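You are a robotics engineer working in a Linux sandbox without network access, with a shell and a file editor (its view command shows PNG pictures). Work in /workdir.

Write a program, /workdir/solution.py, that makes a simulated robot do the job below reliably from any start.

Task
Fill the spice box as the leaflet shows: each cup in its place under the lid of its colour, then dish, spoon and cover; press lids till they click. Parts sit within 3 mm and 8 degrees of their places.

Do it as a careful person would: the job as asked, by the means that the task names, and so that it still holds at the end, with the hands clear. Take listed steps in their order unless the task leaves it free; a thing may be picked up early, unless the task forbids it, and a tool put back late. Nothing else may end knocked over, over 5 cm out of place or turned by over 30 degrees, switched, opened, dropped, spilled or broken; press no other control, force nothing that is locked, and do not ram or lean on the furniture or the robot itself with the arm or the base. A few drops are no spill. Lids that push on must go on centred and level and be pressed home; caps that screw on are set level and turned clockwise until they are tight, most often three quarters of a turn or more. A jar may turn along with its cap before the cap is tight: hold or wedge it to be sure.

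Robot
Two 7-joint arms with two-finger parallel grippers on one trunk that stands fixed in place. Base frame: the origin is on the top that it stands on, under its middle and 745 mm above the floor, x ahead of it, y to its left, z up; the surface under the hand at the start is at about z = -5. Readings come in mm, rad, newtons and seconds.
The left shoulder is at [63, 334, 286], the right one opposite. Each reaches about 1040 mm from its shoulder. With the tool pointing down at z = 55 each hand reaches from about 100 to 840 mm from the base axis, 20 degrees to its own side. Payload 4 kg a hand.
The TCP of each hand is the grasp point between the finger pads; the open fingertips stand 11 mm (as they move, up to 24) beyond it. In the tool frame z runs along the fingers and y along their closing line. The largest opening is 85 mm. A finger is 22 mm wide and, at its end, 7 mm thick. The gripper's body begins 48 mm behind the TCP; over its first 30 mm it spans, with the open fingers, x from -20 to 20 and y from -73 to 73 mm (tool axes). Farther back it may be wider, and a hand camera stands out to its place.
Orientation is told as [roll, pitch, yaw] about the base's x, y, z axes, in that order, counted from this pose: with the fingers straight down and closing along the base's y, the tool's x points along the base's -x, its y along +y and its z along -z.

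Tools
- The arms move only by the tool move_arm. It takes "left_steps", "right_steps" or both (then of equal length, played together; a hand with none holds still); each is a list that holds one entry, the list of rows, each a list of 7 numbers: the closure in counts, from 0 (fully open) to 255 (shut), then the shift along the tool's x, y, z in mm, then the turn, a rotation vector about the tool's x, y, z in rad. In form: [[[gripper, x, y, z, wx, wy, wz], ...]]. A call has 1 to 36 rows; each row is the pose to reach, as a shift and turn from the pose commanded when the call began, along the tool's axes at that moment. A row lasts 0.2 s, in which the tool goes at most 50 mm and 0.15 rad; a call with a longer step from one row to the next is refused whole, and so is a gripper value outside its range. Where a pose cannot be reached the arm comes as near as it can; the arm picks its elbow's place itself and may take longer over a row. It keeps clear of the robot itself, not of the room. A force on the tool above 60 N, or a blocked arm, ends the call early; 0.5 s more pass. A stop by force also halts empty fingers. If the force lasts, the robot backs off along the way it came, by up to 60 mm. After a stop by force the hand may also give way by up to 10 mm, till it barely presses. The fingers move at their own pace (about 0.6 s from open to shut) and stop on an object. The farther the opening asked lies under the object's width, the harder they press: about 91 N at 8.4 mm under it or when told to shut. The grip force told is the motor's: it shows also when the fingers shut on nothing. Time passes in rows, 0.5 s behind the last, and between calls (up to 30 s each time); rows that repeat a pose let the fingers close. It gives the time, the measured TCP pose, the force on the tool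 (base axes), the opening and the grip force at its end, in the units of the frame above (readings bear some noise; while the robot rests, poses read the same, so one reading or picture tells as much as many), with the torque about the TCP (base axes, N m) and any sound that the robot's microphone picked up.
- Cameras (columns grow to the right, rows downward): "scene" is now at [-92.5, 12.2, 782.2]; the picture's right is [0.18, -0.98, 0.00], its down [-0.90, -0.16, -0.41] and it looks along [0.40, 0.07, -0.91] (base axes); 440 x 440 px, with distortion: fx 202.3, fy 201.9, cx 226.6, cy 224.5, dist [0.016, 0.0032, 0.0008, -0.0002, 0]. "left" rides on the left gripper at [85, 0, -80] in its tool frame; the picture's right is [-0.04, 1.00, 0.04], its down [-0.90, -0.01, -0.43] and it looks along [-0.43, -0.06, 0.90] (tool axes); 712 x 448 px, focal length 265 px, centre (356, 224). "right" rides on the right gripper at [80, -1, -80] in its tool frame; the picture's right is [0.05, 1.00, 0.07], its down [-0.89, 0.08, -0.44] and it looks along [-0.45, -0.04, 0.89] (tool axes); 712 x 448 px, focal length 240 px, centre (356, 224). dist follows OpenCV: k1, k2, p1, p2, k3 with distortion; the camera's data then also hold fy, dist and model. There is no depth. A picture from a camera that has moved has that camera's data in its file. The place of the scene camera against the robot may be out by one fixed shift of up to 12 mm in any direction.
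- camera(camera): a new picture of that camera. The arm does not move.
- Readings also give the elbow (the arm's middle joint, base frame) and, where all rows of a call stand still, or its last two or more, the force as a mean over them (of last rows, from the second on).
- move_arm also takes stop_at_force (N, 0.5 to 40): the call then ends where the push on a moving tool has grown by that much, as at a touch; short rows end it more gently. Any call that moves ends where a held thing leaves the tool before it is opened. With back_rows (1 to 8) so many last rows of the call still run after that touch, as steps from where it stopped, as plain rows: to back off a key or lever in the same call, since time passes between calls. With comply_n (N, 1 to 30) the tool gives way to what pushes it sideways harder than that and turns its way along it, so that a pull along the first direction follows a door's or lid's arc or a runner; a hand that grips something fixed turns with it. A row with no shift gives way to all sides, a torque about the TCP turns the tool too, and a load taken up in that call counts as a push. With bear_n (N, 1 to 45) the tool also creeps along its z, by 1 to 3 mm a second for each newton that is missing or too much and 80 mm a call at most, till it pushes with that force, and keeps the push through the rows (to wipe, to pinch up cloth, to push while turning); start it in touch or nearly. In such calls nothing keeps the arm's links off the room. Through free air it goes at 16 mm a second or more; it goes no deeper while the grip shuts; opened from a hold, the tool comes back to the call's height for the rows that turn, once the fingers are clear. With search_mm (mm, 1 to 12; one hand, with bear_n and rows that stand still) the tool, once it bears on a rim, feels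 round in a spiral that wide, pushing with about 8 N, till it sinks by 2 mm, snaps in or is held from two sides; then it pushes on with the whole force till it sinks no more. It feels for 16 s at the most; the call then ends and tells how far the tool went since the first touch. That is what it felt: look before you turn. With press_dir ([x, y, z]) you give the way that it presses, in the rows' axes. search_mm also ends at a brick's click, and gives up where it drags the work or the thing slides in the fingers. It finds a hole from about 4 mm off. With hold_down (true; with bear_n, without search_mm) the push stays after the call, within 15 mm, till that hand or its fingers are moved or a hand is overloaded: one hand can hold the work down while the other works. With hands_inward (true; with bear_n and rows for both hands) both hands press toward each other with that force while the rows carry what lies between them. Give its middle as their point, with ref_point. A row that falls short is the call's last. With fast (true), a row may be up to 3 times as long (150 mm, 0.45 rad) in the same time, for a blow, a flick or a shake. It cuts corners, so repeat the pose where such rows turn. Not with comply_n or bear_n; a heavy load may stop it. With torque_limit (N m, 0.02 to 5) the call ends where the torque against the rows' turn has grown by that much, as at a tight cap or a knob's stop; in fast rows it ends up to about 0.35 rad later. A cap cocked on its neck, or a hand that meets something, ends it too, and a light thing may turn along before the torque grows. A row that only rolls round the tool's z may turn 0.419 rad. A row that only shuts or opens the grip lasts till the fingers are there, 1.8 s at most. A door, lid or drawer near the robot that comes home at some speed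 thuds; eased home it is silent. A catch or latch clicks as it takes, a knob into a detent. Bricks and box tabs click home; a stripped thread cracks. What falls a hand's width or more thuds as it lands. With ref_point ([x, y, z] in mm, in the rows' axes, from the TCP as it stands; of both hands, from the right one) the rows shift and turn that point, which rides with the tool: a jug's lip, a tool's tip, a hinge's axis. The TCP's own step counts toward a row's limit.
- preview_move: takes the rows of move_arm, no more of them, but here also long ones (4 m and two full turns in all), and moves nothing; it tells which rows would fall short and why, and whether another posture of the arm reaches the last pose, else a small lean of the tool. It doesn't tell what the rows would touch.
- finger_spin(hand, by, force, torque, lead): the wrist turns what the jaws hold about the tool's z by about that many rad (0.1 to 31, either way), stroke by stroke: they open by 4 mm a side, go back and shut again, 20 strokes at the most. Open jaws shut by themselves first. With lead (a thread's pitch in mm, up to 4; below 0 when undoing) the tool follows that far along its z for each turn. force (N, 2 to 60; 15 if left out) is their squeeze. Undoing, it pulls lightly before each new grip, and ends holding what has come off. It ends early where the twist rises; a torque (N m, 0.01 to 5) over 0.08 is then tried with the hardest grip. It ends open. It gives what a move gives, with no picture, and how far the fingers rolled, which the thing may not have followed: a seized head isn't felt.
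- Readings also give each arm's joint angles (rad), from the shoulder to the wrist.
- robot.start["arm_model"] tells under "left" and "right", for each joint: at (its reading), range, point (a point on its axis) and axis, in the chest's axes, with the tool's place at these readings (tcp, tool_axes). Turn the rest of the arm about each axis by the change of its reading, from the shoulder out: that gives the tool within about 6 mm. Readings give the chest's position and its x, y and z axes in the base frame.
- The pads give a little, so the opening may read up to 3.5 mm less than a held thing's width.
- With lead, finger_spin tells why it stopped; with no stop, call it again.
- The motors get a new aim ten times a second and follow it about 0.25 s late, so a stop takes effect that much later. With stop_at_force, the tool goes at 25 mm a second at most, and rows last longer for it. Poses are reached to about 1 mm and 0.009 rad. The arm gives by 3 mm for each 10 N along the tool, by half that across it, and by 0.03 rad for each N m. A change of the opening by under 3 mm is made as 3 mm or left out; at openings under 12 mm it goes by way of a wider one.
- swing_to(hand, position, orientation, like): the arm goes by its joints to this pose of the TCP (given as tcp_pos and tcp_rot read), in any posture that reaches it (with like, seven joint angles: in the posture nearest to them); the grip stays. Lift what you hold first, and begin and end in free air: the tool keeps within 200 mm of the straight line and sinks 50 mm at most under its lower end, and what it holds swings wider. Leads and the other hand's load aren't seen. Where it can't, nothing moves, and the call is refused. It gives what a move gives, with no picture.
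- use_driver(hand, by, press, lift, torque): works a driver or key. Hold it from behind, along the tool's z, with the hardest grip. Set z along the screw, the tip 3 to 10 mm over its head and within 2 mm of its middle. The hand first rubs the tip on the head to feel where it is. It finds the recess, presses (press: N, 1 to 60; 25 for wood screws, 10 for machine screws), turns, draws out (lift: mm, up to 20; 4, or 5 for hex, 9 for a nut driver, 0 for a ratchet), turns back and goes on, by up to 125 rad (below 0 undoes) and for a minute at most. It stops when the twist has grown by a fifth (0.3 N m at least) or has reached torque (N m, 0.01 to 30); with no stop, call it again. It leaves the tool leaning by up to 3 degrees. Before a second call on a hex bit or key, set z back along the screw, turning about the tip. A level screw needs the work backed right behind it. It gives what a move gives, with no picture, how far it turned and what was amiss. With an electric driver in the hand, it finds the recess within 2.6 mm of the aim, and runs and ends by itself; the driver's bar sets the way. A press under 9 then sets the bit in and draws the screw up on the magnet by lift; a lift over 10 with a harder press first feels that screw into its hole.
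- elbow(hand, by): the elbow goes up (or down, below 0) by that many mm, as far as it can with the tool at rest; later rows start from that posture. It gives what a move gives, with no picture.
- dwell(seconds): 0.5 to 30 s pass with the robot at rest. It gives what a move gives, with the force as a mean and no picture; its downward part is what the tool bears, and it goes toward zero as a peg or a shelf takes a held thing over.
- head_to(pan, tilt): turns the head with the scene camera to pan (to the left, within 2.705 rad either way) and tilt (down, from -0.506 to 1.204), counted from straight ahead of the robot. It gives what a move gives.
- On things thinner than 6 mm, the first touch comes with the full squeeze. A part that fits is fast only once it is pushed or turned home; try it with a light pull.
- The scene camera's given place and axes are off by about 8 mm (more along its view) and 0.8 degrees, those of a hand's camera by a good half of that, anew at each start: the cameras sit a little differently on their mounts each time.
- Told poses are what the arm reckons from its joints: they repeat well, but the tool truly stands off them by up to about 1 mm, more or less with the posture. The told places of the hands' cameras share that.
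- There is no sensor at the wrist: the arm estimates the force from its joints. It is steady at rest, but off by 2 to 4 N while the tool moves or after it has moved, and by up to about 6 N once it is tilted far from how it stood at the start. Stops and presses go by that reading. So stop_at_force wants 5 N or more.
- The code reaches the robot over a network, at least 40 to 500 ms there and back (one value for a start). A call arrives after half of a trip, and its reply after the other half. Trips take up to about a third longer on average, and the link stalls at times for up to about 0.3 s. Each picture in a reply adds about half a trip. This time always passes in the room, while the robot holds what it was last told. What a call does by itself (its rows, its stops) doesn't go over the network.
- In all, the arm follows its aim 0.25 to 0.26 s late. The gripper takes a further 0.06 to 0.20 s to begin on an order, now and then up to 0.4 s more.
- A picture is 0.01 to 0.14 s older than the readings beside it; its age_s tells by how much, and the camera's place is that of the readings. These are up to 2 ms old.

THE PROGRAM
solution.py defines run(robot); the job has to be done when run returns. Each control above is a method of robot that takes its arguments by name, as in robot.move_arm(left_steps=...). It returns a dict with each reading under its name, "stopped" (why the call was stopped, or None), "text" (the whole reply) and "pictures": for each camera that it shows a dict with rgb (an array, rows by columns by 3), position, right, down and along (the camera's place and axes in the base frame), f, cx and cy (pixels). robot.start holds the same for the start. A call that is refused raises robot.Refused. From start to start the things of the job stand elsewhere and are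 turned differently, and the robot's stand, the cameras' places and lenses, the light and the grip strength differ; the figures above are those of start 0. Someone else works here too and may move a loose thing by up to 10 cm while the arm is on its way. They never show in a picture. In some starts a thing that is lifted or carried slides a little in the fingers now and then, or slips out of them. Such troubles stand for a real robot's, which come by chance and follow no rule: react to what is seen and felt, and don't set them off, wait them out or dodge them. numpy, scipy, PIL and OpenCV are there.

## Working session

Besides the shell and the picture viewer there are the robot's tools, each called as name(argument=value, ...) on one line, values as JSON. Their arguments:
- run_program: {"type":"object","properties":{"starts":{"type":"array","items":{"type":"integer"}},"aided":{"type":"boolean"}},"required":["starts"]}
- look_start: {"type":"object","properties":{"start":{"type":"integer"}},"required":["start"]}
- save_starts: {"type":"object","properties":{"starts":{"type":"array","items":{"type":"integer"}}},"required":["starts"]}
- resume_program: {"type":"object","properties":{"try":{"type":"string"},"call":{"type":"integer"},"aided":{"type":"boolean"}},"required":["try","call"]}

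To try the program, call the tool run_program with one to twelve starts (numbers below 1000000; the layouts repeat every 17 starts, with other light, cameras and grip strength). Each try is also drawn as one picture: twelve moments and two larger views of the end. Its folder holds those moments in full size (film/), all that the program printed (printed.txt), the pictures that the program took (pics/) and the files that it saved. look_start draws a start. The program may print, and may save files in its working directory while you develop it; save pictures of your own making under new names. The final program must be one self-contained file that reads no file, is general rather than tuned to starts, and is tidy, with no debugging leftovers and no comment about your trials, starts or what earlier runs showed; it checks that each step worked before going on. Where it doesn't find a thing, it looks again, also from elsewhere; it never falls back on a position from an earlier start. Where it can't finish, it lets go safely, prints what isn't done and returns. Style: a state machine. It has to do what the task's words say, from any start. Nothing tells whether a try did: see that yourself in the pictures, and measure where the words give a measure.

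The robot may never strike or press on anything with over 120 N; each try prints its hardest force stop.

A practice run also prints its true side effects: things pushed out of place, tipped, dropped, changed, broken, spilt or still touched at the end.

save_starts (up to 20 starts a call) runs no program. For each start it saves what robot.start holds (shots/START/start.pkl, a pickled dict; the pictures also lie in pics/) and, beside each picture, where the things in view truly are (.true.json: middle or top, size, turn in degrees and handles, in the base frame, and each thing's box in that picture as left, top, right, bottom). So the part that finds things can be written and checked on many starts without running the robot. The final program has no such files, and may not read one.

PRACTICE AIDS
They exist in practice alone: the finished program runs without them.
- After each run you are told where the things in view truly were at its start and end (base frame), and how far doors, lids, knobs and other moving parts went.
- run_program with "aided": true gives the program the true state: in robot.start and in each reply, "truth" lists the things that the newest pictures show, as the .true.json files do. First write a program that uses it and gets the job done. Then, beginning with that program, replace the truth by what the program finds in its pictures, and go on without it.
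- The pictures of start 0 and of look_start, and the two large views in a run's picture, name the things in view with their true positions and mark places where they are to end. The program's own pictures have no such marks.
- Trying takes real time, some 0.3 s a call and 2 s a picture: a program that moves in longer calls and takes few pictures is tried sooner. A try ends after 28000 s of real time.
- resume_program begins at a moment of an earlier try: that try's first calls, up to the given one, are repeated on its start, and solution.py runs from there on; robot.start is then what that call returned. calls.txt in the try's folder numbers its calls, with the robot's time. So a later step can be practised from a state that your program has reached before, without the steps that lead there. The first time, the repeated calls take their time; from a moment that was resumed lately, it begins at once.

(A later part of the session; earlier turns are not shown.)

```bash
cd /workdir && cat src/d_shapes.py src/e_find.py
```

```text
# ---------------------------------------------------------------- shapes
# A curve has a row for each of its points: the point, its tangent, and a sign that tells
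# whether the picture is brighter (1) or darker (-1) on its left as seen from above, or either (0).

def circle(radius, z=0.0, count=48, sign=0, x=0.0):
    angles = np.arange(count) * 2 * np.pi / count
    c, s, o = np.cos(angles), np.sin(angles), np.zeros(count)
    return np.column_stack([x + radius * c, radius * s, o + z, -s, c, o, o + sign])


def disc(radius, z):
    return np.concatenate([circle(radius * share, z, 24) for share in (1 / 3, 2 / 3, 1)])


def line(a, b, count, sign=0):
    a, b = np.asarray(a, float), np.asarray(b, float)
    return np.array([[*(a + (k + 0.5) / count * (b - a)), *unit(b - a), sign] for k in range(count)])


def rectangle(half_x, half_y, count, sign=0):
    corners = [(half_x, half_y, 0), (-half_x, half_y, 0), (-half_x, -half_y, 0), (half_x, -half_y, 0)]
    return np.concatenate([line(corners[i - 1], corners[i], count, sign) for i in range(4)])


def faces(curve, eye):
    """Where the wall that stands on a curve turns its outside to the eye."""
    return np.sum(np.cross(curve[:, 3:6], UP) * (eye - curve[:, :3]), axis=1) > 0


def silhouette(curve, depth, eye):
    """The outline of a slab with this top edge: its foot on the near side, its top on the far side."""
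    return curve - np.outer(faces(curve, eye), [0, 0, depth, 0, 0, 0, 0])


def drum_outline(top, foot, eye):
    """What an eye sees, from any side, of the two end circles of a drum and of its flanks."""
    near = faces(top, eye)
    flanks = [line(top[i, :3], foot[i, :3], int(top[i, 2] - foot[i, 2]) // 4) for i in np.flatnonzero(near != np.roll(near, 1))]
    return [top[near | (eye[2] > top[0, 2])], foot[near | (eye[2] < foot[0, 2])]] + flanks


class Board(Estimate):
    """The board's top: x, y, z, the bearing toward the leaflet, its depth and its length."""

    def __init__(self, x, y, facing, z=3.0, length=BOARD_SIZE[0]):
        super().__init__([x, y, z, facing, BOARD_SIZE[1], length], [20, 20, 0, 0.05, 10, 25])

    @property
    def frame(self):
        return pose(self.values[:3], turn(UP * self.values[3]))

    def outline(self, view):
        return rectangle(150, 400, 40, 1)

    def place(self, points, view=None):
        return apply(self.frame, points * [self.values[4] / 300, self.values[5] / 800, 1])

    def inset(self, point):
        """How far a point lies inside the board's edge."""
        return float(np.min(self.values[4:] / 2 - np.abs(apply(inverse(self.frame), point)[:2])))


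class Leaflet(Estimate):
    """The leaning sheet: x, y, z of the middle of its lower edge, the bearing of its back, and its slope."""

    def __init__(self, place, facing):
        super().__init__([*place, facing, LEAFLET_SLOPE], [30, 30, 2, 0.08, 0.02])

    @property
    def stand(self):
        return pose(self.values[:3], turn(UP * self.values[3]))

    @property
    def frame(self):
        """x runs to the reader's right and y up the sheet, from its middle."""
        return (self.stand @ pose(rotation=turn(-UP * np.pi / 2) @ turn([self.values[4], 0, 0]))
                @ pose((0, LEAFLET_SIZE[1] / 2, 0)))

    def outline(self, view):
        return rectangle(LEAFLET_SIZE[0] / 2, LEAFLET_SIZE[1] / 2, 30)

    def place(self, points, view=None):
        return apply(self.frame, points)


class Pads(Estimate):
    """The edges of the open finger pads, which tell how a camera sits on its hand."""

    def __init__(self, opening):
        super().__init__([], [])
        y, tip = opening / 2 + 0.1, tip_reach(opening)
        heel = tip - 37.2
        edges = np.concatenate([
            line((9, y, tip), (-9, y, tip), 12), line((9, y, heel), (-9, y, heel), 10),
            line((-11, y, tip - 3), (-11, y, heel + 2), 16), line((-11, y + 0.5, heel), (-11, y + 3.5, heel), 4),
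            line((11, y + 1.4, tip - 3), (11, y + 1.4, heel + 2), 14), line((11, y + 2, heel), (11, y + 6, heel), 8),
            line((11, y + PAD_THICK, tip - 10), (11, y + PAD_THICK, heel + 2), 12)])
        self.edges = np.concatenate([edges, edges * [1, -1, 1, 1, -1, 1, 1]])

    def outline(self, view):
        return self.edges

    def place(self, points, view):
        return apply(view.tool, points)


class Grip:
    """A way to hold a part: where the fingertips meet in the part's axes, and the tool's axes there.

    On a flat part the fingers feel for what lies under them, by up to sink beyond that pose.
    """

    def __init__(self, tips, axes, width, room, for_fitting=True, risk=0.0, sink=0.0):
        self.tool = pose(tips - axes[:, 2] * tip_reach(width), axes)
        self.width, self.for_fitting, self.risk, self.sink = width, for_fitting, risk, sink
        self.opening, self.release = width + room, width + room / 2 + 1


def knob_grips(radius, foot):
    """Grips across an upright knob that keep the fingertips just over its foot."""
    return [Grip(UP * (foot + 1.5 + 11 * np.sin(abs(lean))), pointing_down(0, lean), 2 * radius, 11, abs(lean) < 0.2,
                 8 * abs(lean)) for lean in (0, 0.17, -0.17, 0.35, -0.35, 0.5, -0.5)]


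def turning_grips(radius, waist):
    """Grips across the waist of a toppled round part, with the fingers at any angle to its axis."""
    tools = [pointing_down(0, lean) for lean in np.arange(-np.pi, np.pi, np.pi / 16)]
    return [Grip(UP * waist + 4 * axes[:, 2], axes, 2 * radius - 0.5, 12, False) for axes in tools]


class Part(Estimate):
    """A part of the set: x, y, z of the middle of its widest circle, and its turn since its frame was last set.

    RADIUS is that circle's, FOOT and TOP are how far the part reaches below and above it.
    DIP is how far it sinks, on being fitted, past the first rim that it could meet.
    DRUMS are the cylinders that it is made of: radius, lower end, upper end and, if hollow, inner radius.
    RESTS are the tilts at which it rests on a level surface, FALLS those at which it is looked for after a fall.
    TILTS are those at which it can be let go when it is being righted: it then falls upright, or part of the way.
    """
    RADIUS = FOOT = TOP = DIP = 0.0
    SPREAD = (10, 10, 5, 0.15, 0.15, 0)
    DRUMS = FALLS = TILTS = ()
    RESTS = (0.0,)
    LEAST_SUPPORT = 0.3
    ROUND, CLICKS = True, False
    COLOURS = (None,)

    def __init__(self, size, place=(0, 0, 0), yaw=0.0, colour=None):
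        super().__init__([*place, 0, 0, 0], self.SPREAD)
        self.size, self.colour, self.axes = size, colour, turn(UP * yaw)
        self.views = []

    @property
    def name(self):
        return " ".join(filter(None, [self.colour, type(self).__name__.lower()]))

    @property
    def scale(self):
        return self.size.values[0]

    @property
    def centre(self):
        return self.values[:3].copy()

    @property
    def frame(self):
        return pose(self.values[:3], turn(self.values[3:]) @ self.axes)

    @frame.setter
    def frame(self, matrix):
        self.values[:], self.axes = (*matrix[:3, 3], 0, 0, 0), matrix[:3, :3].copy()
        self.expected = self.values.copy()
        self.spread[5] = 0.2 if self.is_toppled else self.SPREAD[5]

    @property
    def is_toppled(self):
        return tilt_of(self.axes) > 0.8

    def at(self, frame):
        """A like part at another pose."""
        twin = type(self)(self.size, colour=self.colour)
        twin.frame = frame
        return twin

    @property
    def middle(self):
        return self.place(UP * (self.TOP - self.FOOT) / 2)

    def resting(self, point, axes):
        """A like part with these axes that touches the level surface over a point of it."""
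        balls = self.at(pose(rotation=axes)).beads()
        return self.at(pose(point - [*balls[:, :2].mean(axis=0), balls[:, 2].min()], axes))

    def place(self, points, view=None):
        return apply(self.frame, np.asarray(points) * self.scale)

    def local(self, points):
        return apply(inverse(self.frame), points) / self.scale

    def outline(self, view):
        return np.concatenate(self.curves(self.local(view.eye)))

    def curves(self, eye):
        raise NotImplementedError

    def patches(self, eye):
        """The surfaces that tell its colour, by their names in TONES."""
        return {}

    def solids(self):
        return [Drum(self.frame, *np.multiply(drum, self.scale)) for drum in self.DRUMS]

    def beads(self):
        return np.concatenate([solid.beads() for solid in self.solids()])


class Tin(Part):
    RADIUS, FOOT, INNER, FLOOR, RING = 81.0, 70.0, 78.7, 66.7, 52.0
    SPREAD = (10, 10, 5, 0, 0, 0)
    DRUMS = ((RADIUS, -FOOT, 0, INNER), (RADIUS, -FOOT, -FLOOR))

    def curves(self, eye):
        floor = circle(self.INNER + 0.4, -self.FLOOR, 40)
        at_rim = floor[:, :2] + (eye[:2] - floor[:, :2]) * self.FLOOR / (eye[2] + self.FLOOR)
        return [circle(self.RADIUS, 0, 90), circle(self.INNER, 0, 90), floor[np.hypot(*at_rim.T) < self.INNER - 4]]


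class Dish(Part):
    RADIUS, FOOT, INNER, FLOOR, POST, FLANGE, DIP = 81.0, 17.0, 74.8, 13.0, 6.0, 2.0, 15.0
    DRUMS = ((RADIUS, -FOOT, 0, INNER), (INNER, -FOOT, -FLOOR), (POST, -FLOOR, 0))
    LEAST_SUPPORT = 0.36

    def curves(self, eye):
        return [silhouette(circle(self.RADIUS, 0, 90), self.FLANGE, eye), circle(self.INNER, 0, 90),
                circle(self.POST - 0.5, 0, 12)]

    def grips(self):
        return knob_grips(self.POST * self.scale, -self.FLOOR * self.scale)


class Cover(Part):
    RADIUS, FOOT, TOP, KNOB, DISC, DIP = 85.0, 13.0, 16.0, 12.0, 3.0, 10.0
    DRUMS = ((RADIUS, -FOOT, 0), (KNOB, 0, TOP))
    LEAST_SUPPORT = 0.4
    CLICKS = True

    def curves(self, eye):
        return [circle(self.RADIUS - 0.4, -2, 120), silhouette(circle(self.KNOB - 0.5, self.TOP, 30, -1), self.TOP, eye)]

    def grips(self):
        return knob_grips(self.KNOB * self.scale, 0)


class Cup(Part):
    RADIUS, FOOT, INNER, BAND, SPICE, DIP = 25.0, 34.0, 22.5, 3.0, 8.0, 34.0
    DRUMS = ((RADIUS, -FOOT, 0),)
    RESTS = (0.0, np.pi / 2, np.pi)
    FALLS, TILTS = (0.55, 1.1, np.pi / 2, 2.1, 2.6, 2.95), (0.3, 0.6, np.pi / 2)
    LEAST_SUPPORT = 0.35
    COLOURS = COLOURS

    def curves(self, eye):
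        foot = circle(self.RADIUS - 1.3, -self.FOOT, 40)
        if self.is_toppled or elevation(eye) < 0.3:
            band = circle(self.RADIUS, -self.BAND, 40)
            return (drum_outline(circle(self.RADIUS, 0, 40), foot, eye) + [band[faces(band, eye)]]
                    + [circle(self.INNER, 0, 40)] * int(elevation(eye) > 0.45))
        return [circle(self.RADIUS, 0, 40, 1), circle(self.INNER, 0, 40, -1), foot[faces(foot, eye * [0.4, 0.4, 1])]]

    def patches(self, eye):
        wall = np.concatenate([circle(self.RADIUS - 0.5, z, 36) for z in (-10, -16, -22, -28)])
        wall = wall[faces(wall, eye * [0.3, 0.3, 1])]
        if self.is_toppled:
            return {"lid": disc(18, -self.FOOT) if tilt_of(self.axes) > 2.3 else wall}
        return {"wall": wall, "spice": disc(12, -4)}

    def grips(self):
        """Pinches of the wall, which need little room, and grips across the cup, which hold it better."""
        inside, outside = np.sqrt((self.INNER * self.scale) ** 2 - 11 ** 2), self.RADIUS * self.scale
        if self.is_toppled:
            waist = -self.FOOT / 2 * self.scale
            by_ends = [turn([0, np.pi / 2, 0]) @ pointing_down(side) for side in (np.pi / 2, -np.pi / 2)]
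            return turning_grips(outside, waist) + [Grip(UP * waist, axes, -2 * waist, 12, False, 1) for axes in by_ends]
        tips = np.array([0, (inside + outside) / 2, 1.3 - self.SPICE * self.scale])
        return ([Grip(tips, pointing_down(side), outside - inside, 9, risk=7) for side in (0, np.pi)]
                + [Grip(-UP * 14, pointing_down(0), 2 * outside, 11)]
                + [Grip(np.array([8 * np.tan(lean), 0, -18]), pointing_down(0, lean), 2 * outside, 11, False,
                        8 * abs(lean)) for lean in (0.2, -0.2, 0.4, -0.4, 0.55, -0.55)])


class Lid(Part):
    RADIUS, FOOT, TOP, KNOB, PLUG, DISC, DIP = 25.0, 8.0, 12.0, 7.5, 20.5, 3.0, 5.0
    DRUMS = ((RADIUS, -FOOT, 0), (KNOB, 0, TOP))
    RESTS = (0.0, 2.55, np.pi)
    FALLS, TILTS = (0.55, 1.0, 2.1, 2.55, 3.0), (0.8, 1.0, 1.2, 2.3)
    COLOURS = COLOURS
    CLICKS = True

    def curves(self, eye):
        if elevation(eye) > 0.45:
            return [silhouette(circle(self.RADIUS, -1.3, 56), 1.2, eye), circle(self.KNOB - 0.7, self.TOP, 20)]
        side, waist = np.sign(eye[2]), -self.DISC / 2
        rest = np.concatenate([circle(self.PLUG, -self.FOOT, 20),
                               *drum_outline(circle(self.KNOB, self.TOP, 12), circle(self.KNOB, 0, 12), eye)])
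        share = (waist - rest[:, 2:3]) / (eye[2] - rest[:, 2:3])
        crossing = np.linalg.norm(rest[:, :2] + share * (eye[:2] - rest[:, :2]), axis=1)
        return [silhouette(circle(self.RADIUS, waist + side, 48), 2 * side, eye),
                rest[(share[:, 0] < 0) | (crossing > self.RADIUS)]]

    def patches(self, eye):
        if elevation(eye) > 0.45:
            return {"lid": np.concatenate([circle(radius, 0, 24) for radius in (13, 17, 21)])}
        return {"lid": disc(16, -5)}

    def grips(self):
        if self.is_toppled:
            return turning_grips(self.RADIUS * self.scale, -self.DISC)
        return knob_grips(self.KNOB * self.scale, 0)


class Spoon(Part):
    """Its frame lies in the middle of the ring's top, with x toward the bowl."""
    RADIUS, FOOT, TOP, HOLE, BOWL, LENGTH, HANDLE, DIP = 11.5, 4.0, 6.0, 7.2, 13.4, 56.3, 4.0, 13.0
    SPREAD = (10, 10, 5, 0.15, 0.15, 0.3)
    ROUND = False

    def curves(self, eye):
        ring, bowl = circle(self.RADIUS, 0, 28), circle(self.BOWL, self.TOP - 2, 32, x=self.LENGTH)
        start, end, edge = self.RADIUS + 1, self.LENGTH - self.BOWL - 1, self.HANDLE - 0.3
        flat = np.concatenate([ring[ring[:, 0] < 9], circle(self.HOLE, 0, 20) * [1, 1, 1, -1, -1, -1, 1],
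                               line((start, -edge, 0), (end, -edge, 0), 12), line((end, edge, 0), (start, edge, 0), 12)])
        return [silhouette(flat, self.FOOT - 0.7, eye), silhouette(bowl[bowl[:, 0] > end + 3], 2, eye)]

    def solids(self):
        pieces = np.array([(self.LENGTH, self.BOWL, -self.FOOT, self.TOP), (0, self.RADIUS, -self.FOOT, 0)]
                          + [(x, self.HANDLE + 1, -self.FOOT, 0) for x in (15, 23, 31, 39)]) * self.scale
        return [Drum(self.frame @ pose((x, 0, 0)), *drum) for x, *drum in pieces]

    def grips(self):
        """Grips across the handle; and across the bowl, for getting it away from a tall neighbour."""
        handle, bowl = np.array([(27, 0, 0.8 - self.FOOT), (self.LENGTH, 0, 0.5)]) * self.scale
        return ([Grip(handle, pointing_down(side), 2 * self.HANDLE * self.scale, 11, sink=5) for side in (np.pi, 0)]
                + [Grip(bowl, pointing_down(k * np.pi / 6), 2 * self.BOWL * self.scale, 11, False, 1, sink=2)
                   for k in range(12)])


class Hold(Estimate):
    """How a held part has slid between the pads: along the tool's x and z, and round its y."""

    def __init__(self, part, grip, slide=(0, 0, 0)):
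        super().__init__(slide, [2, 1, 0.1])
        self.part, self.grip = part, grip

    @property
    def frame(self):
        """The part's pose in the tool's frame."""
        x, z, pitch = self.values
        pivot = UP * (tip_reach(self.grip.width) - 3)
        return pose(pivot + (x, 0, z), turn([0, pitch, 0])) @ pose(-pivot) @ inverse(self.grip.tool)

    @property
    def has_slid(self):
        return np.hypot(*self.values[:2]) > 4 or abs(self.values[2]) > 0.06

    def as_grip(self):
        grip = copy.copy(self.grip)
        grip.tool = inverse(self.frame)
        return grip

    def outline(self, view):
        return self.part.at(view.tool @ self.frame).outline(view)

    def place(self, points, view):
        return apply(view.tool @ self.frame, points * self.part.scale)


# ---------------------------------------------------------------- finding things

def find_board(view):
    """The light rectangle of the board on the darker top, and how clear it is."""
    cell, band = 6.0, 3
    xs, ys = np.arange(-150, 900, cell), np.arange(-1000, 1000, cell)
    half_x, half_y = (int(size / 2 / cell) for size in BOARD_SIZE[::-1])
    tone = np.log(view.smooth.mean(axis=2) + 10)
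    best = (-1.0, None)
    for facing in np.radians(np.arange(-80, 81, 2)):
        points = level_grid(pose(rotation=turn(UP * facing)), xs, ys)
        pixels, shown = view.sees(points)
        plan = cv2.blur(sample(tone, pixels), (3, 3))
        total = 0
        for axis, half, length in ((1, half_x, half_y), (0, half_y, half_x)):
            rise = np.clip(np.roll(plan, -band, axis) - np.roll(plan, band, axis), -0.3, 0.3) / 0.3
            rise *= np.roll(shown, -band, axis) & np.roll(shown, band, axis)
            rise = cv2.blur(rise, (1, 2 * length) if axis else (2 * length, 1))
            total = total + (np.roll(rise, half, axis) - np.roll(rise, -half, axis)) * (0.3 if axis else 0.2)
        total *= np.linalg.norm(points, axis=2) < 750
        at = np.unravel_index(np.argmax(total), total.shape)
        if total[at] > best[0]:
            best = (float(total[at]), Board(*points[at][:2], facing))
    fit([(best[1], view)], (24, 20, 16, 12, 8, 6))
    return best[1], best[0]


def best_fit(trials, views, reaches):
    """Fits each of these shapes; gives the one that the views bear out best, after its support."""
    for shape in trials:
        fit([(shape, view) for view in views], reaches)
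    return max(((support(shape, views, 0.1), shape) for shape in trials), key=lambda pair: pair[0])


def refine_board(board, height, views):
    """The board as the hands' views show it: first its long edges are tried further in and out, then each end."""
    for ahead, aside, longer in ((1, 0, 0), (0, 0.5, 1), (0, -0.5, 1)):
        trials = [Board(*apply(board.frame, (by * ahead, by * aside, 0))[:2], board.values[3], height,
                        board.values[5] + by * longer) for by in (-44, -22, 0, 22, 44)]
        _, board = best_fit(trials, views, (18, 12, 7, 3))
    return board


def find_leaflet(board, views):
    """The sheet that stands behind the board."""
    trials = [Leaflet(apply(board.frame, (board.values[4] / 2 + 22, aside, 0)), board.values[3])
              for aside in range(-156, 157, 12)]
    return best_fit(trials, views, (14, 10, 6, 4, 2))


def seat_camera(pads, view):
    """Corrects a hand camera's mount till the open finger pads lie where its picture shows them."""
    mount = view.mount
    shifts = np.array(list(itertools.product(np.arange(-15, 16, 1.0), np.arange(-15, 16, 1.5), np.arange(-26, 27, 2.0))))
    local = [apply(inverse(view.told) @ view.tool, pads.edges[:, :3] + step * pads.edges[:, 3:6]) - shifts[:, None]
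             for step in (0, 0.2)]
    pixels, ahead = (points[..., :2] / points[..., 2:] * view.focal + view.centre for points in local)
    angles = 2 * np.arctan2(*(ahead - pixels).T[::-1]).T
    seen = sample(view.grain, pixels)
    results = []
    for shift in shifts[np.argsort(np.sum(seen[..., 0] * np.cos(angles) + seen[..., 1] * np.sin(angles), axis=1))[:15]]:
        mount.values[:] = (*shift, 0, 0, 0)
        fit([(pads, view)], (1.5, 1.2, 0.8, 0.6, 0.6), [mount])
        results.append((Edges(pads, view, 0.5).support, tuple(mount.values)))
    quality, mount.values[:] = max(results)
    return quality


def stencil(part, yaw, cell, shape):
    """What grain shows round a part that is seen from above, on a grid that wraps round the part's origin."""
    curve = np.concatenate(part.curves(UP * 1e5))
    curve = curve[np.abs(curve[:, 2]) < 8]
    cells = np.round(curve[:, :3] @ turn(UP * yaw).T * part.scale / cell).astype(int)
    angles = 2 * (np.arctan2(curve[:, 4], curve[:, 3]) + yaw) + np.pi
    kernel = np.zeros((*shape, 2), np.float32)
    np.add.at(kernel, (cells[:, 1] + shape[0] // 2, cells[:, 0] + shape[1] // 2),
              np.column_stack([np.cos(angles), np.sin(angles)]) / len(curve))
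    return fft.ifftshift(cv2.GaussianBlur(kernel, (0, 0), (1 + part.RADIUS / 30) / cell), axes=(0, 1))


def plan_grains(views, plan):
    """The spectrum of each view's grain on a level grid of points, where it looks down on that steeply enough."""
    fields = []
    for view in views:
        pixels, shown = view.sees(plan)
        steep = np.linalg.norm(plan - view.eye, axis=2) < 2.1 * (view.eye[2] - plan[..., 2])
        fields.append(fft.rfft2(grain(sample(view.smooth, pixels)) * (shown & steep)[..., None], axes=(0, 1)))
    return fields


def sightings(part, fields, plan, count):
    """Where the grains show something like the part, best first: (score, point, bearing)."""
    cell = np.linalg.norm(plan[0, 1] - plan[0, 0])
    yaws = np.zeros(1) if part.ROUND else np.arange(0, 2 * np.pi, np.pi / 20)
    scores = np.zeros((len(yaws), *plan.shape[:2]), np.float32)
    for score, yaw in zip(scores, yaws):
        kernel = fft.rfft2(stencil(part, yaw, cell, score.shape), axes=(0, 1)).conj()
        for field in fields:
            match = fft.irfft2(field[..., 0] * kernel[..., 0] + field[..., 1] * kernel[..., 1], score.shape)
            score += np.maximum(match, 0) * match * match
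    best, yaw = scores.max(axis=0), yaws[scores.argmax(axis=0)] + bearing(plan[0, 1] - plan[0, 0])
    peaks = map(tuple, np.argwhere((best == maximum_filter(best, int(24 / cell))) & (best > 0)))
    return [(best[at], plan[at], yaw[at]) for at in sorted(peaks, key=lambda at: -best[at])[:count]]


def best_views(part, views, count=4, least_share=0.55):
    """The views that show most of the part from nearest by."""
    rated = []
    for view in views:
        share = view.sees(part.place(part.outline(view)[:, :3]), part)[1].mean()
        sight = view.eye - part.centre
        if share >= least_share and sight[2] > 0.45 * np.linalg.norm(sight):
            rated.append((sight @ sight / sight[2] / share, view))
    return [view for _, view in sorted(rated, key=lambda pair: pair[0])[:count]]


def agreement(part, view, shifts):
    """How well a view's grain runs along a part's outline, for each of these shifts of the part."""
    curve = part.outline(view)[::2]
    points = part.place(curve[:, :3])
    pixels, shown = view.sees(points, part)
    angles = 2 * np.arctan2(*(view.project(part.place(curve[:, :3] + 0.2 * curve[:, 3:6])) - pixels)[shown].T[::-1])
    seen = sample(view.grain, view.project(points[shown] + shifts[:, None]))
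    return -np.sum(seen[..., 0] * np.cos(angles) + seen[..., 1] * np.sin(angles), axis=1) / len(curve)


def tilted(tilts, count):
    """Axes that are tilted by these angles toward so many sides."""
    return [turn(tilt * heading(k * 2 * np.pi / count)) for tilt in tilts for k in range(count)]


def best_shifts(guesses, views, reach, count):
    """The likeliest of these guesses at a part, each shifted within reach to where the views agree with it most."""
    shifts = np.array(list(itertools.product(np.linspace(-reach, reach, 9), repeat=3)))
    scores = np.array([sum(agreement(guess, view, shifts) for view in views) for guess in guesses])
    return [guesses[i].at(shifted(guesses[i].frame, shifts[scores[i].argmax()]))
            for i in np.argsort(-scores.max(axis=1))[:count]]


def locate(part, views, reach=10.0):
    """The part as the views show it, within reach of where it is thought to be and maybe tilted, after its support."""
    leaning = [part.at(pose(part.centre, tilt @ part.axes)) for tilt in tilted([0.26], 8)]
    trials = best_shifts([part], views, reach, 1) + best_shifts(leaning, views, reach, 1)
    quality, found = best_fit(trials, views, (4, 3, 2, 1.4, 1))
    found.views = views
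    return quality, found


def locate_fallen(part, views):
    """The likeliest ways in which a part may lie round its centre, each also end over end, after their support."""
    def lying(middle, axes):
        return part.at(pose(middle + axes[:, 2] * part.FOOT / 2 * part.scale, axes))

    trials = best_shifts([lying(part.centre, axes) for axes in tilted(part.FALLS, 16)], views, 16, 4)
    for trial in trials[:]:
        fit([(trial, view) for view in views], (6, 5, 4, 3, 2))
        trials.append(lying(trial.place(-UP * part.FOOT / 2), trial.frame[:3, :3] * [1, -1, -1]))
    return [locate(trial.at(trial.frame), views, 2.0) for trial in trials]


def colour_spots(colour, views, whites, plan):
    """The points of a level grid at which the views show a patch of a colour, about as large as a lid; best first."""
    cell, total, count = np.linalg.norm(plan[0, 1] - plan[0, 0]), 0.0, 1.0
    for view in views:
        pixels, shown = view.sees(plan)
        gaps = tone_gaps(sample(view.smooth, pixels) / whites[view.mount], "lid")
        likeness = np.exp(-(gaps[..., colour] / 0.25) ** 2) * (gaps.argmin(axis=2) == colour)
        inner, outer = (cv2.GaussianBlur(likeness, (0, 0), size / cell) for size in (12, 36))
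        total, count = total + np.maximum(inner - 1.3 * outer, 0) * shown, count + shown
    score = total / count
    peaks = (score == maximum_filter(score, int(40 / cell))) & (score > 0.03)
    return plan[peaks][np.argsort(-score[peaks])]


def refit_level(part, views):
    """Refits where a part stands that is known to stand level at its height; tells whether the views bear it out."""
    trial = part.at(part.frame)
    trial.spread[2:5] = 0
    fit([(trial, view) for view in views], (3, 2, 1.4, 1, 1))
    seen = support(trial, views, 0.4) >= 0.8 * part.LEAST_SUPPORT
    if seen:
        part.frame = trial.frame
    return seen


def fit_hold(hold, view):
    """Fits how a part sits in the fingers, as tipped or far off only if that fits clearly better; gives the support."""
    reaches, untipped = (4, 3, 2, 1.4, 1, 0.7), Hold(hold.part, hold.grip)
    untipped.spread[2] = 0
    quality, best = best_fit([untipped], [view], reaches)
    slides = itertools.product((-6, 0, 6), (0, 5), (-0.3, -0.15, 0, 0.15, 0.3)) if quality < 0.5 else [(0, 0, 0)]
    slid_quality, slid = best_fit([Hold(hold.part, hold.grip, slide) for slide in slides], [view], reaches)
    if slid_quality > quality + 0.08:
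        quality, best = slid_quality, slid
    if quality >= LEAST_HOLD_SUPPORT:
        hold.values[:] = best.values
    return quality


def gauge_tin(board, size, views):
    """The tin, roughly; sets the scale of the set by its rim."""
    trials = []
    for scale in np.arange(0.88, 1.13, 0.02):
        size.values[0] = scale
        plan = level_grid(board.frame, np.arange(-240, 260, 2), np.arange(-400, 400, 2), Tin.FOOT * scale)
        trials += [(score, scale, point) for score, point, _ in sightings(Tin(size), plan_grains(views, plan), plan, 1)]
    _, size.values[0], point = max(trials, key=lambda trial: trial[0])
    return Tin(size, point)


def tone_gaps(colours, surface):
    """How far colours, as shares of the paper's white, lie from each of COLOURS on a kind of surface."""
    gaps = np.log(colours[..., None, :] + 0.15) - np.log(np.array(TONES[surface]) / 100 + 0.15)
    return np.linalg.norm(gaps - 0.75 * gaps.mean(axis=-1, keepdims=True), axis=-1)


def paper_white(leaflet, views):
    """The colour of the leaflet's paper in these views, or None if they don't show it."""
    grid = level_grid(leaflet.frame, np.arange(-200, 200, 10), np.arange(-140, 140, 10))
    whites = [np.percentile(seen, 75, axis=0) for seen in (view.colours(grid) for view in views) if len(seen) > 150]
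    return np.median(whites, axis=0) if whites else None


def read_ring(leaflet, view, white):
    """From the drawing of the lids, if it is clear: each colour's bearing from the reader's right (None: middle)."""
    patch = np.concatenate([circle(radius, 0, 16)[:, :3] for radius in (5, 7)])
    best = (0.27, {})
    for dx, dy, phase in itertools.product(np.arange(-8, 9), np.arange(-8, 9), np.radians(np.arange(0, 60, 1.5))):
        bearings = [None, *(phase + np.arange(6) * np.pi / 3)]
        places = np.array([UP * 0, *map(heading, bearings[1:])]) * DRAWN_RING
        points = (places[:, None] + patch) * [1, DRAWN_SQUASH, 0] + [DRAWN_LIDS[0] + dx, DRAWN_LIDS[1] + dy, 0]
        gaps = tone_gaps(sample(view.smooth, view.project(leaflet.place(points))) / white, "print").mean(axis=1)
        slots, colours = linear_sum_assignment(gaps)
        if gaps[slots, colours].mean() < best[0]:
            best = (gaps[slots, colours].mean(), {COLOURS[c]: bearings[slot] for slot, c in zip(slots, colours)})
    return best[1]


def read_spoon(leaflet, view, white):
    """From the drawing of the spoon, if it is clear: its bearing from the reader's right."""
    sheet = level_grid(pose((*DRAWN_SPOON, 0)), np.arange(-42, 42, 0.5), np.arange(-32, 30, 0.5))
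    pixels, shown = view.sees(leaflet.place(sheet))
    red, green, blue = np.log(sample(view.smooth, pixels) / white + 0.04).transpose(2, 0, 1)
    brass = sheet[shown & (green - blue > 0.2) & (red - green < 1.2 * (green - blue))][:, :2] / [1, DRAWN_SQUASH]
    if len(brass) < 200:
        return {}
    axis = np.linalg.eigh(np.cov(brass.T))[1][:, 1]
    along = brass @ axis
    return {"spoon": bearing(axis * np.sign(np.median(along) - np.percentile(along, [2, 98]).mean()))}
```

```bash
cd /workdir && cat src/h_bench.py src/i_pilot.py
```

```text
# ---------------------------------------------------------------- what is known

class Bench:
    """What is known of the room, of the set's parts, and of where the leaflet wants them."""

    def __init__(self, board):
        self.board, self.leaflet = board, None
        self.size = Estimate([1.0], [0.05])
        self.whites = {}
        self.bearings = {}
        self.parts = {}
        self.last_seen = {}
        self.fitted = []
        self.box_lost = False

    @property
    def tin(self):
        return self.parts["tin"]

    @property
    def box_top(self):
        """The part by which the box is seen from above."""
        return self.parts[next((name for name in ("cover", "dish") if name in self.fitted), "tin")]

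    @property
    def ceiling(self):
        """The height above which hands and loads travel."""
        return max([self.board.values[2] + 70] + [part.centre[2] + part.TOP for part in self.parts.values()]) + 15

    def solids(self, skip=(), bounded=True):
        frame, far = self.board.frame, 3000
        bounds = [Box(frame, (WORK_ZONE[0], -far, -far), (far, far, far)),
                  Box(frame, (-far, WORK_ZONE[1], -far), (far, far, far)),
                  Box(frame, (-far, -far, -far), (far, -WORK_ZONE[2], far))]
        if self.leaflet is None:
            return bounds + [Box(frame, (-far, -far, -far), (far, far, 90)),
                             Box(frame @ pose((165, 0, 0), turn([0, -0.96, 0])), (0, -280, -300), (335, 320, 0))]
        sheet, board = np.array(LEAFLET_SIZE) / 2 + 4, self.board.values[4:] / 2
        room = [Box(frame, (-far, -far, -far), (far, far, -BOARD_THICK)), Box(frame, (*-board, -far), (*board, 0)),
                Box(self.leaflet.frame, (*-sheet, -300), (*sheet, 4))]
        return bounds * bounded + room + [solid for name, part in self.parts.items() if name not in skip for solid in part.solids()]

    def steps(self):
        """The names of the parts to be fitted, step by step; within a step their order is free."""
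        ring = sorted((c for c in COLOURS if self.bearings.get(c) is not None), key=self.bearings.get)
        middle = [c for c in COLOURS if c not in ring]
        return [[f"{c} cup" for c in middle], [f"{c} cup" for c in ring], [f"{c} lid" for c in middle + ring],
                ["dish"], ["spoon"], ["cover"]]

    def undone(self):
        steps = [[name for name in step if name not in self.fitted] for step in self.steps()]
        return [step for step in steps if step]

    def missing(self):
        return [name for step in self.undone() for name in step if name not in self.parts]

    def slot(self, colour):
        """Where the middle of the rim of that colour's cup belongs."""
        angle = self.bearings[colour]
        return self.tin.place((0 if angle is None else Tin.RING * heading(angle)) + UP * (Cup.FOOT - Tin.FLOOR))

    def place_of(self, part):
        """The pose in which a part belongs."""
        if isinstance(part, Cup):
            return pose(self.slot(part.colour))
        below, rise = {Lid: (f"{part.colour} cup", Lid.DISC), Dish: ("tin", Dish.FLANGE),
                       Spoon: ("dish", Spoon.FOOT - Dish.FLOOR), Cover: ("dish", Cover.DISC)}[type(part)]
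        return pose(self.parts[below].centre + UP * rise * part.scale, turn(UP * self.bearings.get(part.name, 0.0)))

    def aim_for(self, part):
        """Its place; for a cup, moved a little to where the wall and the other cups leave it most room."""
        place = self.place_of(part)
        if not isinstance(part, Cup):
            return place
        shifts = level_grid(pose(), *[np.linspace(-1.2, 1.2, 13)] * 2).reshape(-1, 3)
        others = [self.parts[f"{c} cup"].centre if f"{c} cup" in self.fitted else self.slot(c)
                  for c in COLOURS if c != part.colour]
        spans = np.linalg.norm((place[:3, 3] + shifts[:, None] - [self.tin.centre, *others])[..., :2], axis=2)
        room = np.minimum((Tin.INNER - Cup.RADIUS) * part.scale - spans[:, 0],
                          spans[:, 1:].min(axis=1) - 2 * Cup.RADIUS * part.scale)
        return shifted(place, shifts[np.argmax(room - 0.3 * np.linalg.norm(shifts, axis=1))])

    def in_place(self, part, limit=PLACE_LIMIT):
        place = self.place_of(part)
        askew = tilt_of(part.frame) if part.ROUND else angle_between(part.frame, place)
        return np.linalg.norm(part.centre - place[:3, 3]) < limit and askew < TURN_LIMIT

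    def note(self, view):
        """Tells a view which parts stand in it."""
        view.screens = {name: part.solids()[0] for name, part in self.parts.items()}
        return view

    def forget(self, name):
        self.last_seen[name] = self.parts.pop(name).centre

    def colour_gaps(self, part):
        """How far the part's looks lie from each colour that its kind comes in."""
        seen = {}
        for view in part.views:
            for surface, patch in part.patches(part.local(view.eye)).items():
                seen.setdefault(surface, []).extend(view.colours(part.place(patch[:, :3]), part) / self.whites[view.mount])
        gaps = [tone_gaps(np.median(colours, axis=0), surface) for surface, colours in seen.items() if len(colours) > 15]
        return np.mean(gaps, axis=0) if gaps else np.full(len(part.COLOURS), 0.3 * bool(seen))

    def credit(self, part, quality):
        """What a sighting is worth: nothing unless it is clear, rests on something, and isn't that of a known part."""
        solids = self.solids(bounded=False) + TRUNK
        core = beads(part.place(circle(0.6 * part.RADIUS, -part.FOOT / 2, 8)[:, :3]), 0)
        gap = clearance(part.beads(), solids) + 1
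        rivals = [known for known in self.parts.values()
                  if np.linalg.norm(known.centre - part.centre) < part.RADIUS / 2 and abs(known.RADIUS - part.RADIUS) < 5]
        second = sorted(support(part, [view]) for view in part.views)[-2:][0]
        real = (min(quality, 1.3 * second) >= part.LEAST_SUPPORT and clearance(core, solids) > -3 and gap < 10
                and all(type(known) is not type(part) and support(known, part.views) < quality for known in rivals))
        return real * (quality - 0.02 * max(abs(gap) - 3, 0))

    def standing(self, kind, views, plan, count):
        """Sightings of parts of a kind that stand on a level grid of points, by their edges."""
        solids, plan = self.solids(bounded=False) + TRUNK, plan + UP * kind.FOOT * self.tin.scale
        hints = [kind(self.size, point, yaw) for _, point, yaw in sightings(kind(self.size), plan_grains(views, plan), plan, 60)
                 if clearance(beads([point - UP * (kind.FOOT - 7)], 0), solids) > -1]
        return [locate(hint, shown) for hint in hints[:count] if (shown := best_views(hint, views))]

    def spots(self, colour, views, plan):
        """Where something of a colour seems to lie on a level grid of points, other than the known things."""
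        solids = self.solids(bounded=False) + TRUNK
        return [point for point in colour_spots(colour, views, self.whites, plan[::2, ::2] + UP * 20)
                if clearance(beads([point], 0), solids) > 0][:3]

    def fallen(self, kind, colour, views, plan):
        """Sightings of a part of a kind, however it lies on a level grid of points, by its colour."""
        hints = [kind(self.size, point) for point in (self.spots(colour, views, plan) if kind.FALLS else ())]
        return [seen for hint in hints if (shown := best_views(hint, views, 3, 0.4)) for seen in locate_fallen(hint, shown)]

    def sifted(self, seen):
        """The best of the sightings at each place, after its credit."""
        found = []
        for credit, part in sorted(((self.credit(part, quality), part) for quality, part in seen), key=lambda pair: -pair[0]):
            if credit > 0 and all(flat_distance(part.middle, other.middle) > 30 for _, other in found):
                found.append((credit, part))
        return found

    def name_them(self, found, wanted):
        """Takes on those of the found parts that look like the wanted colours (indices) of their kind."""
        gaps = np.array([self.colour_gaps(part) for _, part in found])
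        worth = ([[quality - 0.15] for quality, _ in found] - 3 * gaps + 2 * gaps.min(axis=1, keepdims=True))[:, wanted]
        for row, column in zip(*linear_sum_assignment(np.maximum(worth, 0), maximize=True)):
            if worth[row, column] > 0:
                part = found[row][1]
                part.colour = part.COLOURS[wanted[column]]
                self.parts[part.name] = part
                self.settle(part)

    def plan_of(self, xs, ys, level=-BOARD_THICK / 2):
        """A level grid over a region of the board's frame."""
        return level_grid(self.board.frame, np.arange(*xs, 2), np.arange(*ys, 2), level)

    def take_stock(self, views, plan, after_fall=False):
        """Looks for the missing parts on a level grid of points."""
        for kind, spare in ((Cover, 3), (Dish, 3), (Spoon, 4), (Cup, 3), (Lid, 3), (Cup, 14), (Lid, 14)):
            wanted = [i for i, c in enumerate(kind.COLOURS) if kind(self.size, colour=c).name not in self.parts]
            seen = self.standing(kind, [self.note(view) for view in views], plan, spare + len(wanted)) if wanted else []
            for colour in wanted if after_fall and spare < 10 else ():
                seen += self.fallen(kind, colour, views, plan)
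            if found := self.sifted(seen):
                self.name_them(found, wanted)

    def confirm(self, part, view):
        """Refits a loose part with a new view; tells whether that shows it about where it was thought to be."""
        quality, trial = locate(part, [view], 6.0)
        gaps = self.colour_gaps(trial)
        if quality < part.LEAST_SUPPORT or gaps[part.COLOURS.index(part.colour)] > gaps.min() + 0.15:
            return False
        moved = np.linalg.norm(np.cross(trial.centre - part.centre, unit(view.eye - part.centre))) > 3
        part.views = [view] + ([] if moved else best_views(part, part.views, 3))
        part.frame = trial.frame
        fit([(part, seen) for seen in part.views], (3, 2, 1.4, 1))
        self.settle(part)
        return True

    def settle(self, part):
        """Refits a part as resting on the board or the top, unless an edge or another part may tip it."""
        tilt, axes = min(part.RESTS, key=lambda rest: abs(rest - tilt_of(part.frame))), part.frame[:3, :3]
        axes = turn_between(axes[:, 2], heading(bearing(axes[:, 2])) * np.sin(tilt) + UP * np.cos(tilt)) @ axes
        surface = self.board.values[2] - BOARD_THICK * (self.board.inset(part.beads()[:, :3].mean(axis=0)) < 12)
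        rise = part.resting(UP * surface, axes).centre[2] - part.centre[2]
        sight = part.centre - np.mean([view.eye for view in part.views], axis=0)
        rested = part.at(pose(part.centre + sight * rise / sight[2], axes))
        rested.spread[2:5] = 0.1, 0, 0
        quality, _ = best_fit([rested], part.views, (4, 3, 2, 1.4, 1))
        if (clearance(rested.beads(), self.solids([part.name], bounded=False)) > -3
                and quality > 0.6 * support(part, part.views, 0.1)):
            part.frame = rested.frame

    def move_box(self, shift, angle=0.0):
        """Shifts the box with all that is fitted, and turns that round the tin's axis."""
        motion = pose(self.tin.centre + shift, turn(UP * angle)) @ pose(-self.tin.centre)
        for name in ["tin"] + self.fitted:
            self.parts[name].frame = motion @ self.parts[name].frame
        self.bearings = {name: None if way is None else way + angle for name, way in self.bearings.items()}

    def cup_tops(self):
        """What is seen of each cup in the open tin: its lid if it has one, else itself."""
        tops = {self.parts[name].colour: self.parts[name] for name in self.fitted}
        return [] if None in tops else list(tops.values())

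    def cup_error(self, top):
        return (top.centre - self.slot(top.colour)) * [1, 1, 0]

    def follow_ring(self):
        """Turns the places round the tin's axis to where the ring of cups stands."""
        turns = [wrap(bearing(top.centre - self.tin.centre) - self.bearings[top.colour])
                 for top in self.cup_tops() if self.bearings[top.colour] is not None]
        self.bearings = {name: None if way is None else way + np.mean(turns or 0) for name, way in self.bearings.items()}

    def confirm_box(self, view):
        """Refits the box, and the open cups in it, with a new view; tells whether that shows it where it was."""
        top = self.box_top.at(self.box_top.frame)
        top.spread = np.array([5, 5, 0.1, 0, 0, 0])
        fit([(top, view)], (4, 3, 2, 1.4, 1, 1))
        self.box_lost = support(top, [view], 0.15) < 0.25
        if not self.box_lost:
            self.move_box(top.centre - self.box_top.centre)
            for cup in self.cup_tops():
                if isinstance(cup, Cup):
                    refit_level(cup, [view])
        return not self.box_lost

    def find_box(self, views):
        """Looks for the box round where it was, and how the cups in it are turned; tells whether it is found."""
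        top, span = self.box_top, np.arange(-260, 260, 2)
        plan = level_grid(pose(top.centre), span, span)
        for view in views:
            view.screens = {}
        hints = [top.at(pose(point)) for _, point, _ in sightings(top, plan_grains(views, plan), plan, 2)]
        for hint in hints:
            hint.spread[2:5] = 0.1, 0, 0
        quality, found = best_fit(hints, views, (8, 6, 4, 3, 2, 1)) if hints else (0.0, top)
        self.box_lost = quality < top.LEAST_SUPPORT or abs(found.centre[2] - top.centre[2]) > 12
        if self.box_lost:
            return False
        self.move_box(found.centre - top.centre)
        views = [self.note(view) for view in views]
        self.move_box(0.0, max(np.radians(np.arange(-180, 180, 3)), key=lambda angle: self.ring_likeness(angle, views)))
        for cup_top in self.cup_tops():
            refit_level(cup_top, views)
        self.follow_ring()
        return True

    def ring_likeness(self, angle, views):
        """How well the cups' edges and colours are met if the tin has turned by this angle."""
        motion, total = pose(self.tin.centre, turn(UP * angle)) @ pose(-self.tin.centre), -0.05 * abs(angle)
        for top in self.cup_tops():
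            turned = top.at(motion @ top.frame)
            turned.views = views
            total += np.mean([agreement(turned, view, np.zeros((1, 3))) for view in views])
            total -= self.colour_gaps(turned)[COLOURS.index(top.colour)]
        return total


# ---------------------------------------------------------------- getting about

class Pilot:
    """Plans and makes the arms' moves through free air. One arm works while the other waits at its home."""

    def __init__(self, rig, bench):
        self.rig, self.bench = rig, bench

    def solids(self, arm, skip=(), other_at_home=True):
        other = self.rig.other(arm)
        return self.bench.solids(skip) + TRUNK + arm.base + other.rods(other.home if other_at_home else None)

    @staticmethod
    def body(arm, tool, hand):
        """Balls that cover the arm at a pose, from half way up its upper link to the given balls of the hand."""
        upper, fore, wrist = (rod.beads() for rod in arm.links(tool, arm.elbow(tool)))
        return np.concatenate([upper[len(upper) // 2:], fore, wrist, carried(tool, hand)])

    def margin(self, arm, tools, hand, solids):
        return clearance(np.concatenate([self.body(arm, tool, hand) for tool in tools]), solids)

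    def is_clear(self, arm, path, ends, hand, solids):
        """Whether a way keeps in reach and clear of things, or at least does so no worse than these ends of it."""
        return (min(map(arm.slack, path)) >= min(0.0, *map(arm.slack, ends)) - 3
                and self.margin(arm, path, hand, solids) >= min(8.0, self.margin(arm, ends, hand, solids) - 0.5))

    def way_up(self, arm, tool, hand, solids):
        """The corners of a way from a pose to the travelling height; it edges away from the robot if that is near."""
        lift = UP * max(0.0, self.bench.ceiling - carried(tool, hand)[:, 2].min())
        robot = [solid for solid in solids if isinstance(solid, Rod)]
        plain = [tool, shifted(tool, lift)]
        if self.margin(arm, plain, hand, robot) > 45:
            return plain
        ways = [[tool, shifted(tool, share * lift), shifted(tool, lift + 80 * heading(angle))]
                for share in (1, 0.6, 0) for angle in np.arange(8) * np.pi / 4]
        ways.sort(key=lambda way: -self.margin(arm, way[-1:], hand, robot))
        return next((way for way in ways if self.is_clear(arm, through(way, 15), [tool], hand, solids)), plain)

    def route(self, arm, goal):
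        """A clear way to a pose: straight if it is near, else up, round the arm's base and down; or None."""
        hand, solids = np.concatenate([arm.hand_beads(arm.opening), arm.load]), self.solids(arm, other_at_home=False)
        step = CARRY_STEP if len(arm.load) else ROW_STEP
        ends = [arm.aim, goal]
        if np.linalg.norm(goal[:3, 3] - arm.aim[:3, 3]) < 80 and angle_between(*ends) < 0.3:
            path = straight(*ends, step / 2)
            if self.is_clear(arm, path, ends, hand, solids):
                return path
        up, down = (self.way_up(arm, tool, hand, solids) for tool in ends)
        a, b = arm.to_polar(up[-1]), arm.to_polar(down[-1])
        a[5] += 2 * np.pi * np.round((arm.winding - a[5]) / (2 * np.pi))
        for higher, outward in ((0, 0), (60, 0), (40, 120), (40, -120), (160, 0), (160, 150), (160, -150)):
            bulge = np.array([0, outward, higher, 0, 0, 0])
            across = paced(lambda t: arm.from_polar(a + t * (b - a) + np.sin(np.pi * t) * bulge), step)
            if self.is_clear(arm, across, [up[-1], down[-1]], hand, solids):
                return through(up, step)[:-1] + across[:-1] + through(down[::-1], step)
        return None

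    def move(self, arm, goal, then=()):
        """Goes to a pose if there is a way to it and on through the poses in then; tells whether it got there."""
        path = self.route(arm, goal)
        if path is None or not arm.can_follow(path + through([goal, *then])):
            return False
        arrived = arm.follow(path + [goal])
        if self.rig.readings["stopped"]:
            raise Setback(f"the {arm.side} arm was stopped on its way: {self.rig.readings['stopped']}")
        arm.trim()
        return arrived

    def untwist(self, arm):
        """Folds an arm, where it is or else at home, and straightens its joints; tells whether it could."""
        here = arm.folded(arm.to_polar(arm.aim)[0])
        clear = self.margin(arm, [here], arm.hand_beads(arm.opening), self.solids(arm, other_at_home=False)) > 50
        folded = (clear and self.move(arm, here)) or self.move(arm, arm.home)
        if folded:
            arm.straighten()
        return folded

    def travel(self, arm, goal, then=()):
        """Like move, with the other arm sent home first, and untwisting where the joints near their ends."""
        other = self.rig.other(arm)
        if not self.park(other):
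            raise Setback(f"the {other.side} arm finds no way home")
        if arm.twist > 1.3 and not len(arm.load):
            self.untwist(arm)
        return self.move(arm, goal, then) or (arm.twist > 0.5 and self.untwist(arm) and self.move(arm, goal, then))

    def rise(self, arm):
        """Lifts the hand, with what it holds, straight up to where it can travel."""
        lowest = carried(arm.pose, np.concatenate([arm.hand_beads(arm.opening), arm.load]))[:, 2].min()
        if lowest < self.bench.ceiling:
            arm.go(shifted(arm.aim, UP * (self.bench.ceiling - lowest + arm.pose[2, 3] - arm.aim[2, 3])), 12)
            arm.trim()

    @staticmethod
    def is_home(arm):
        return np.linalg.norm(arm.pose[:3, 3] - arm.home[:3, 3]) < 15

    def park(self, arm):
        """Takes an arm home, with its elbow out of the other's way; tells whether it got there."""
        if not self.is_home(arm) and (self.move(arm, arm.home) or (self.untwist(arm) and self.move(arm, arm.home))):
            arm.straighten()
        return self.is_home(arm)

    def choose_home(self, arm):
        """A folded pose that is clear of the room and leaves the board to the other arm."""
        solids, hand = self.bench.solids() + TRUNK, arm.hand_beads(FULL_OPENING)
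        middle = self.bench.board.frame[:3, 3]

        def worth(tool):
            return (4 * min(self.margin(arm, [tool], hand, solids), 60) + min(flat_distance(tool[:3, 3], middle), 520)
                    + min(flat_distance(tool[:3, 3], self.rig.other(arm).shoulder), 880)
                    - 40 * abs(arm.to_polar(tool)[0]))

        arm.home = max(map(arm.folded, np.arange(-1.6, 1.7, 0.1)), key=worth)

    def vantages(self, arm, target, distance, direction=-UP, roll=None):
        """Reachable poses from which a hand's camera looks at a point, each with its cost."""
        gaze, now = arm.camera[:3, :3] @ unit([0, -0.18, 1]), arm.to_polar(arm.aim)[5] if roll is None else roll
        for side, lean in itertools.product(np.arange(0, 2 * np.pi, np.pi / 12), (0, 0.3, -0.3, 0.6)):
            axes = pointing_down(side, lean)
            tool = pose(target - axes @ (distance * gaze + arm.camera[:3, 3]), axes)
            ease = arm.ease(tool)
            if ease > 5:
                askew = np.arccos(np.clip(axes @ gaze @ direction, -1, 1))
                yield askew + abs(lean) + 0.15 * abs(arm.to_polar(tool)[5] - now) + 3 / ease, tool

    def look_at(self, target, distance, direction=-UP, arms=None, roll=None):
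        """A hand's view of a point, or None if neither hand gets one."""
        options = [(cost + flat_distance(target, arm.shoulder) / 600, arm, tool) for arm in arms or self.rig.arms
                   for cost, tool in self.vantages(arm, target, distance, direction, roll)]
        for _, arm, tool in sorted(options, key=lambda option: option[0]):
            if self.margin(arm, [tool], arm.hand_beads(FULL_OPENING), self.solids(arm)) > 15:
                arm.opening = FULL_OPENING
                if self.travel(arm, tool):
                    return self.bench.note(arm.look())
        return None
```

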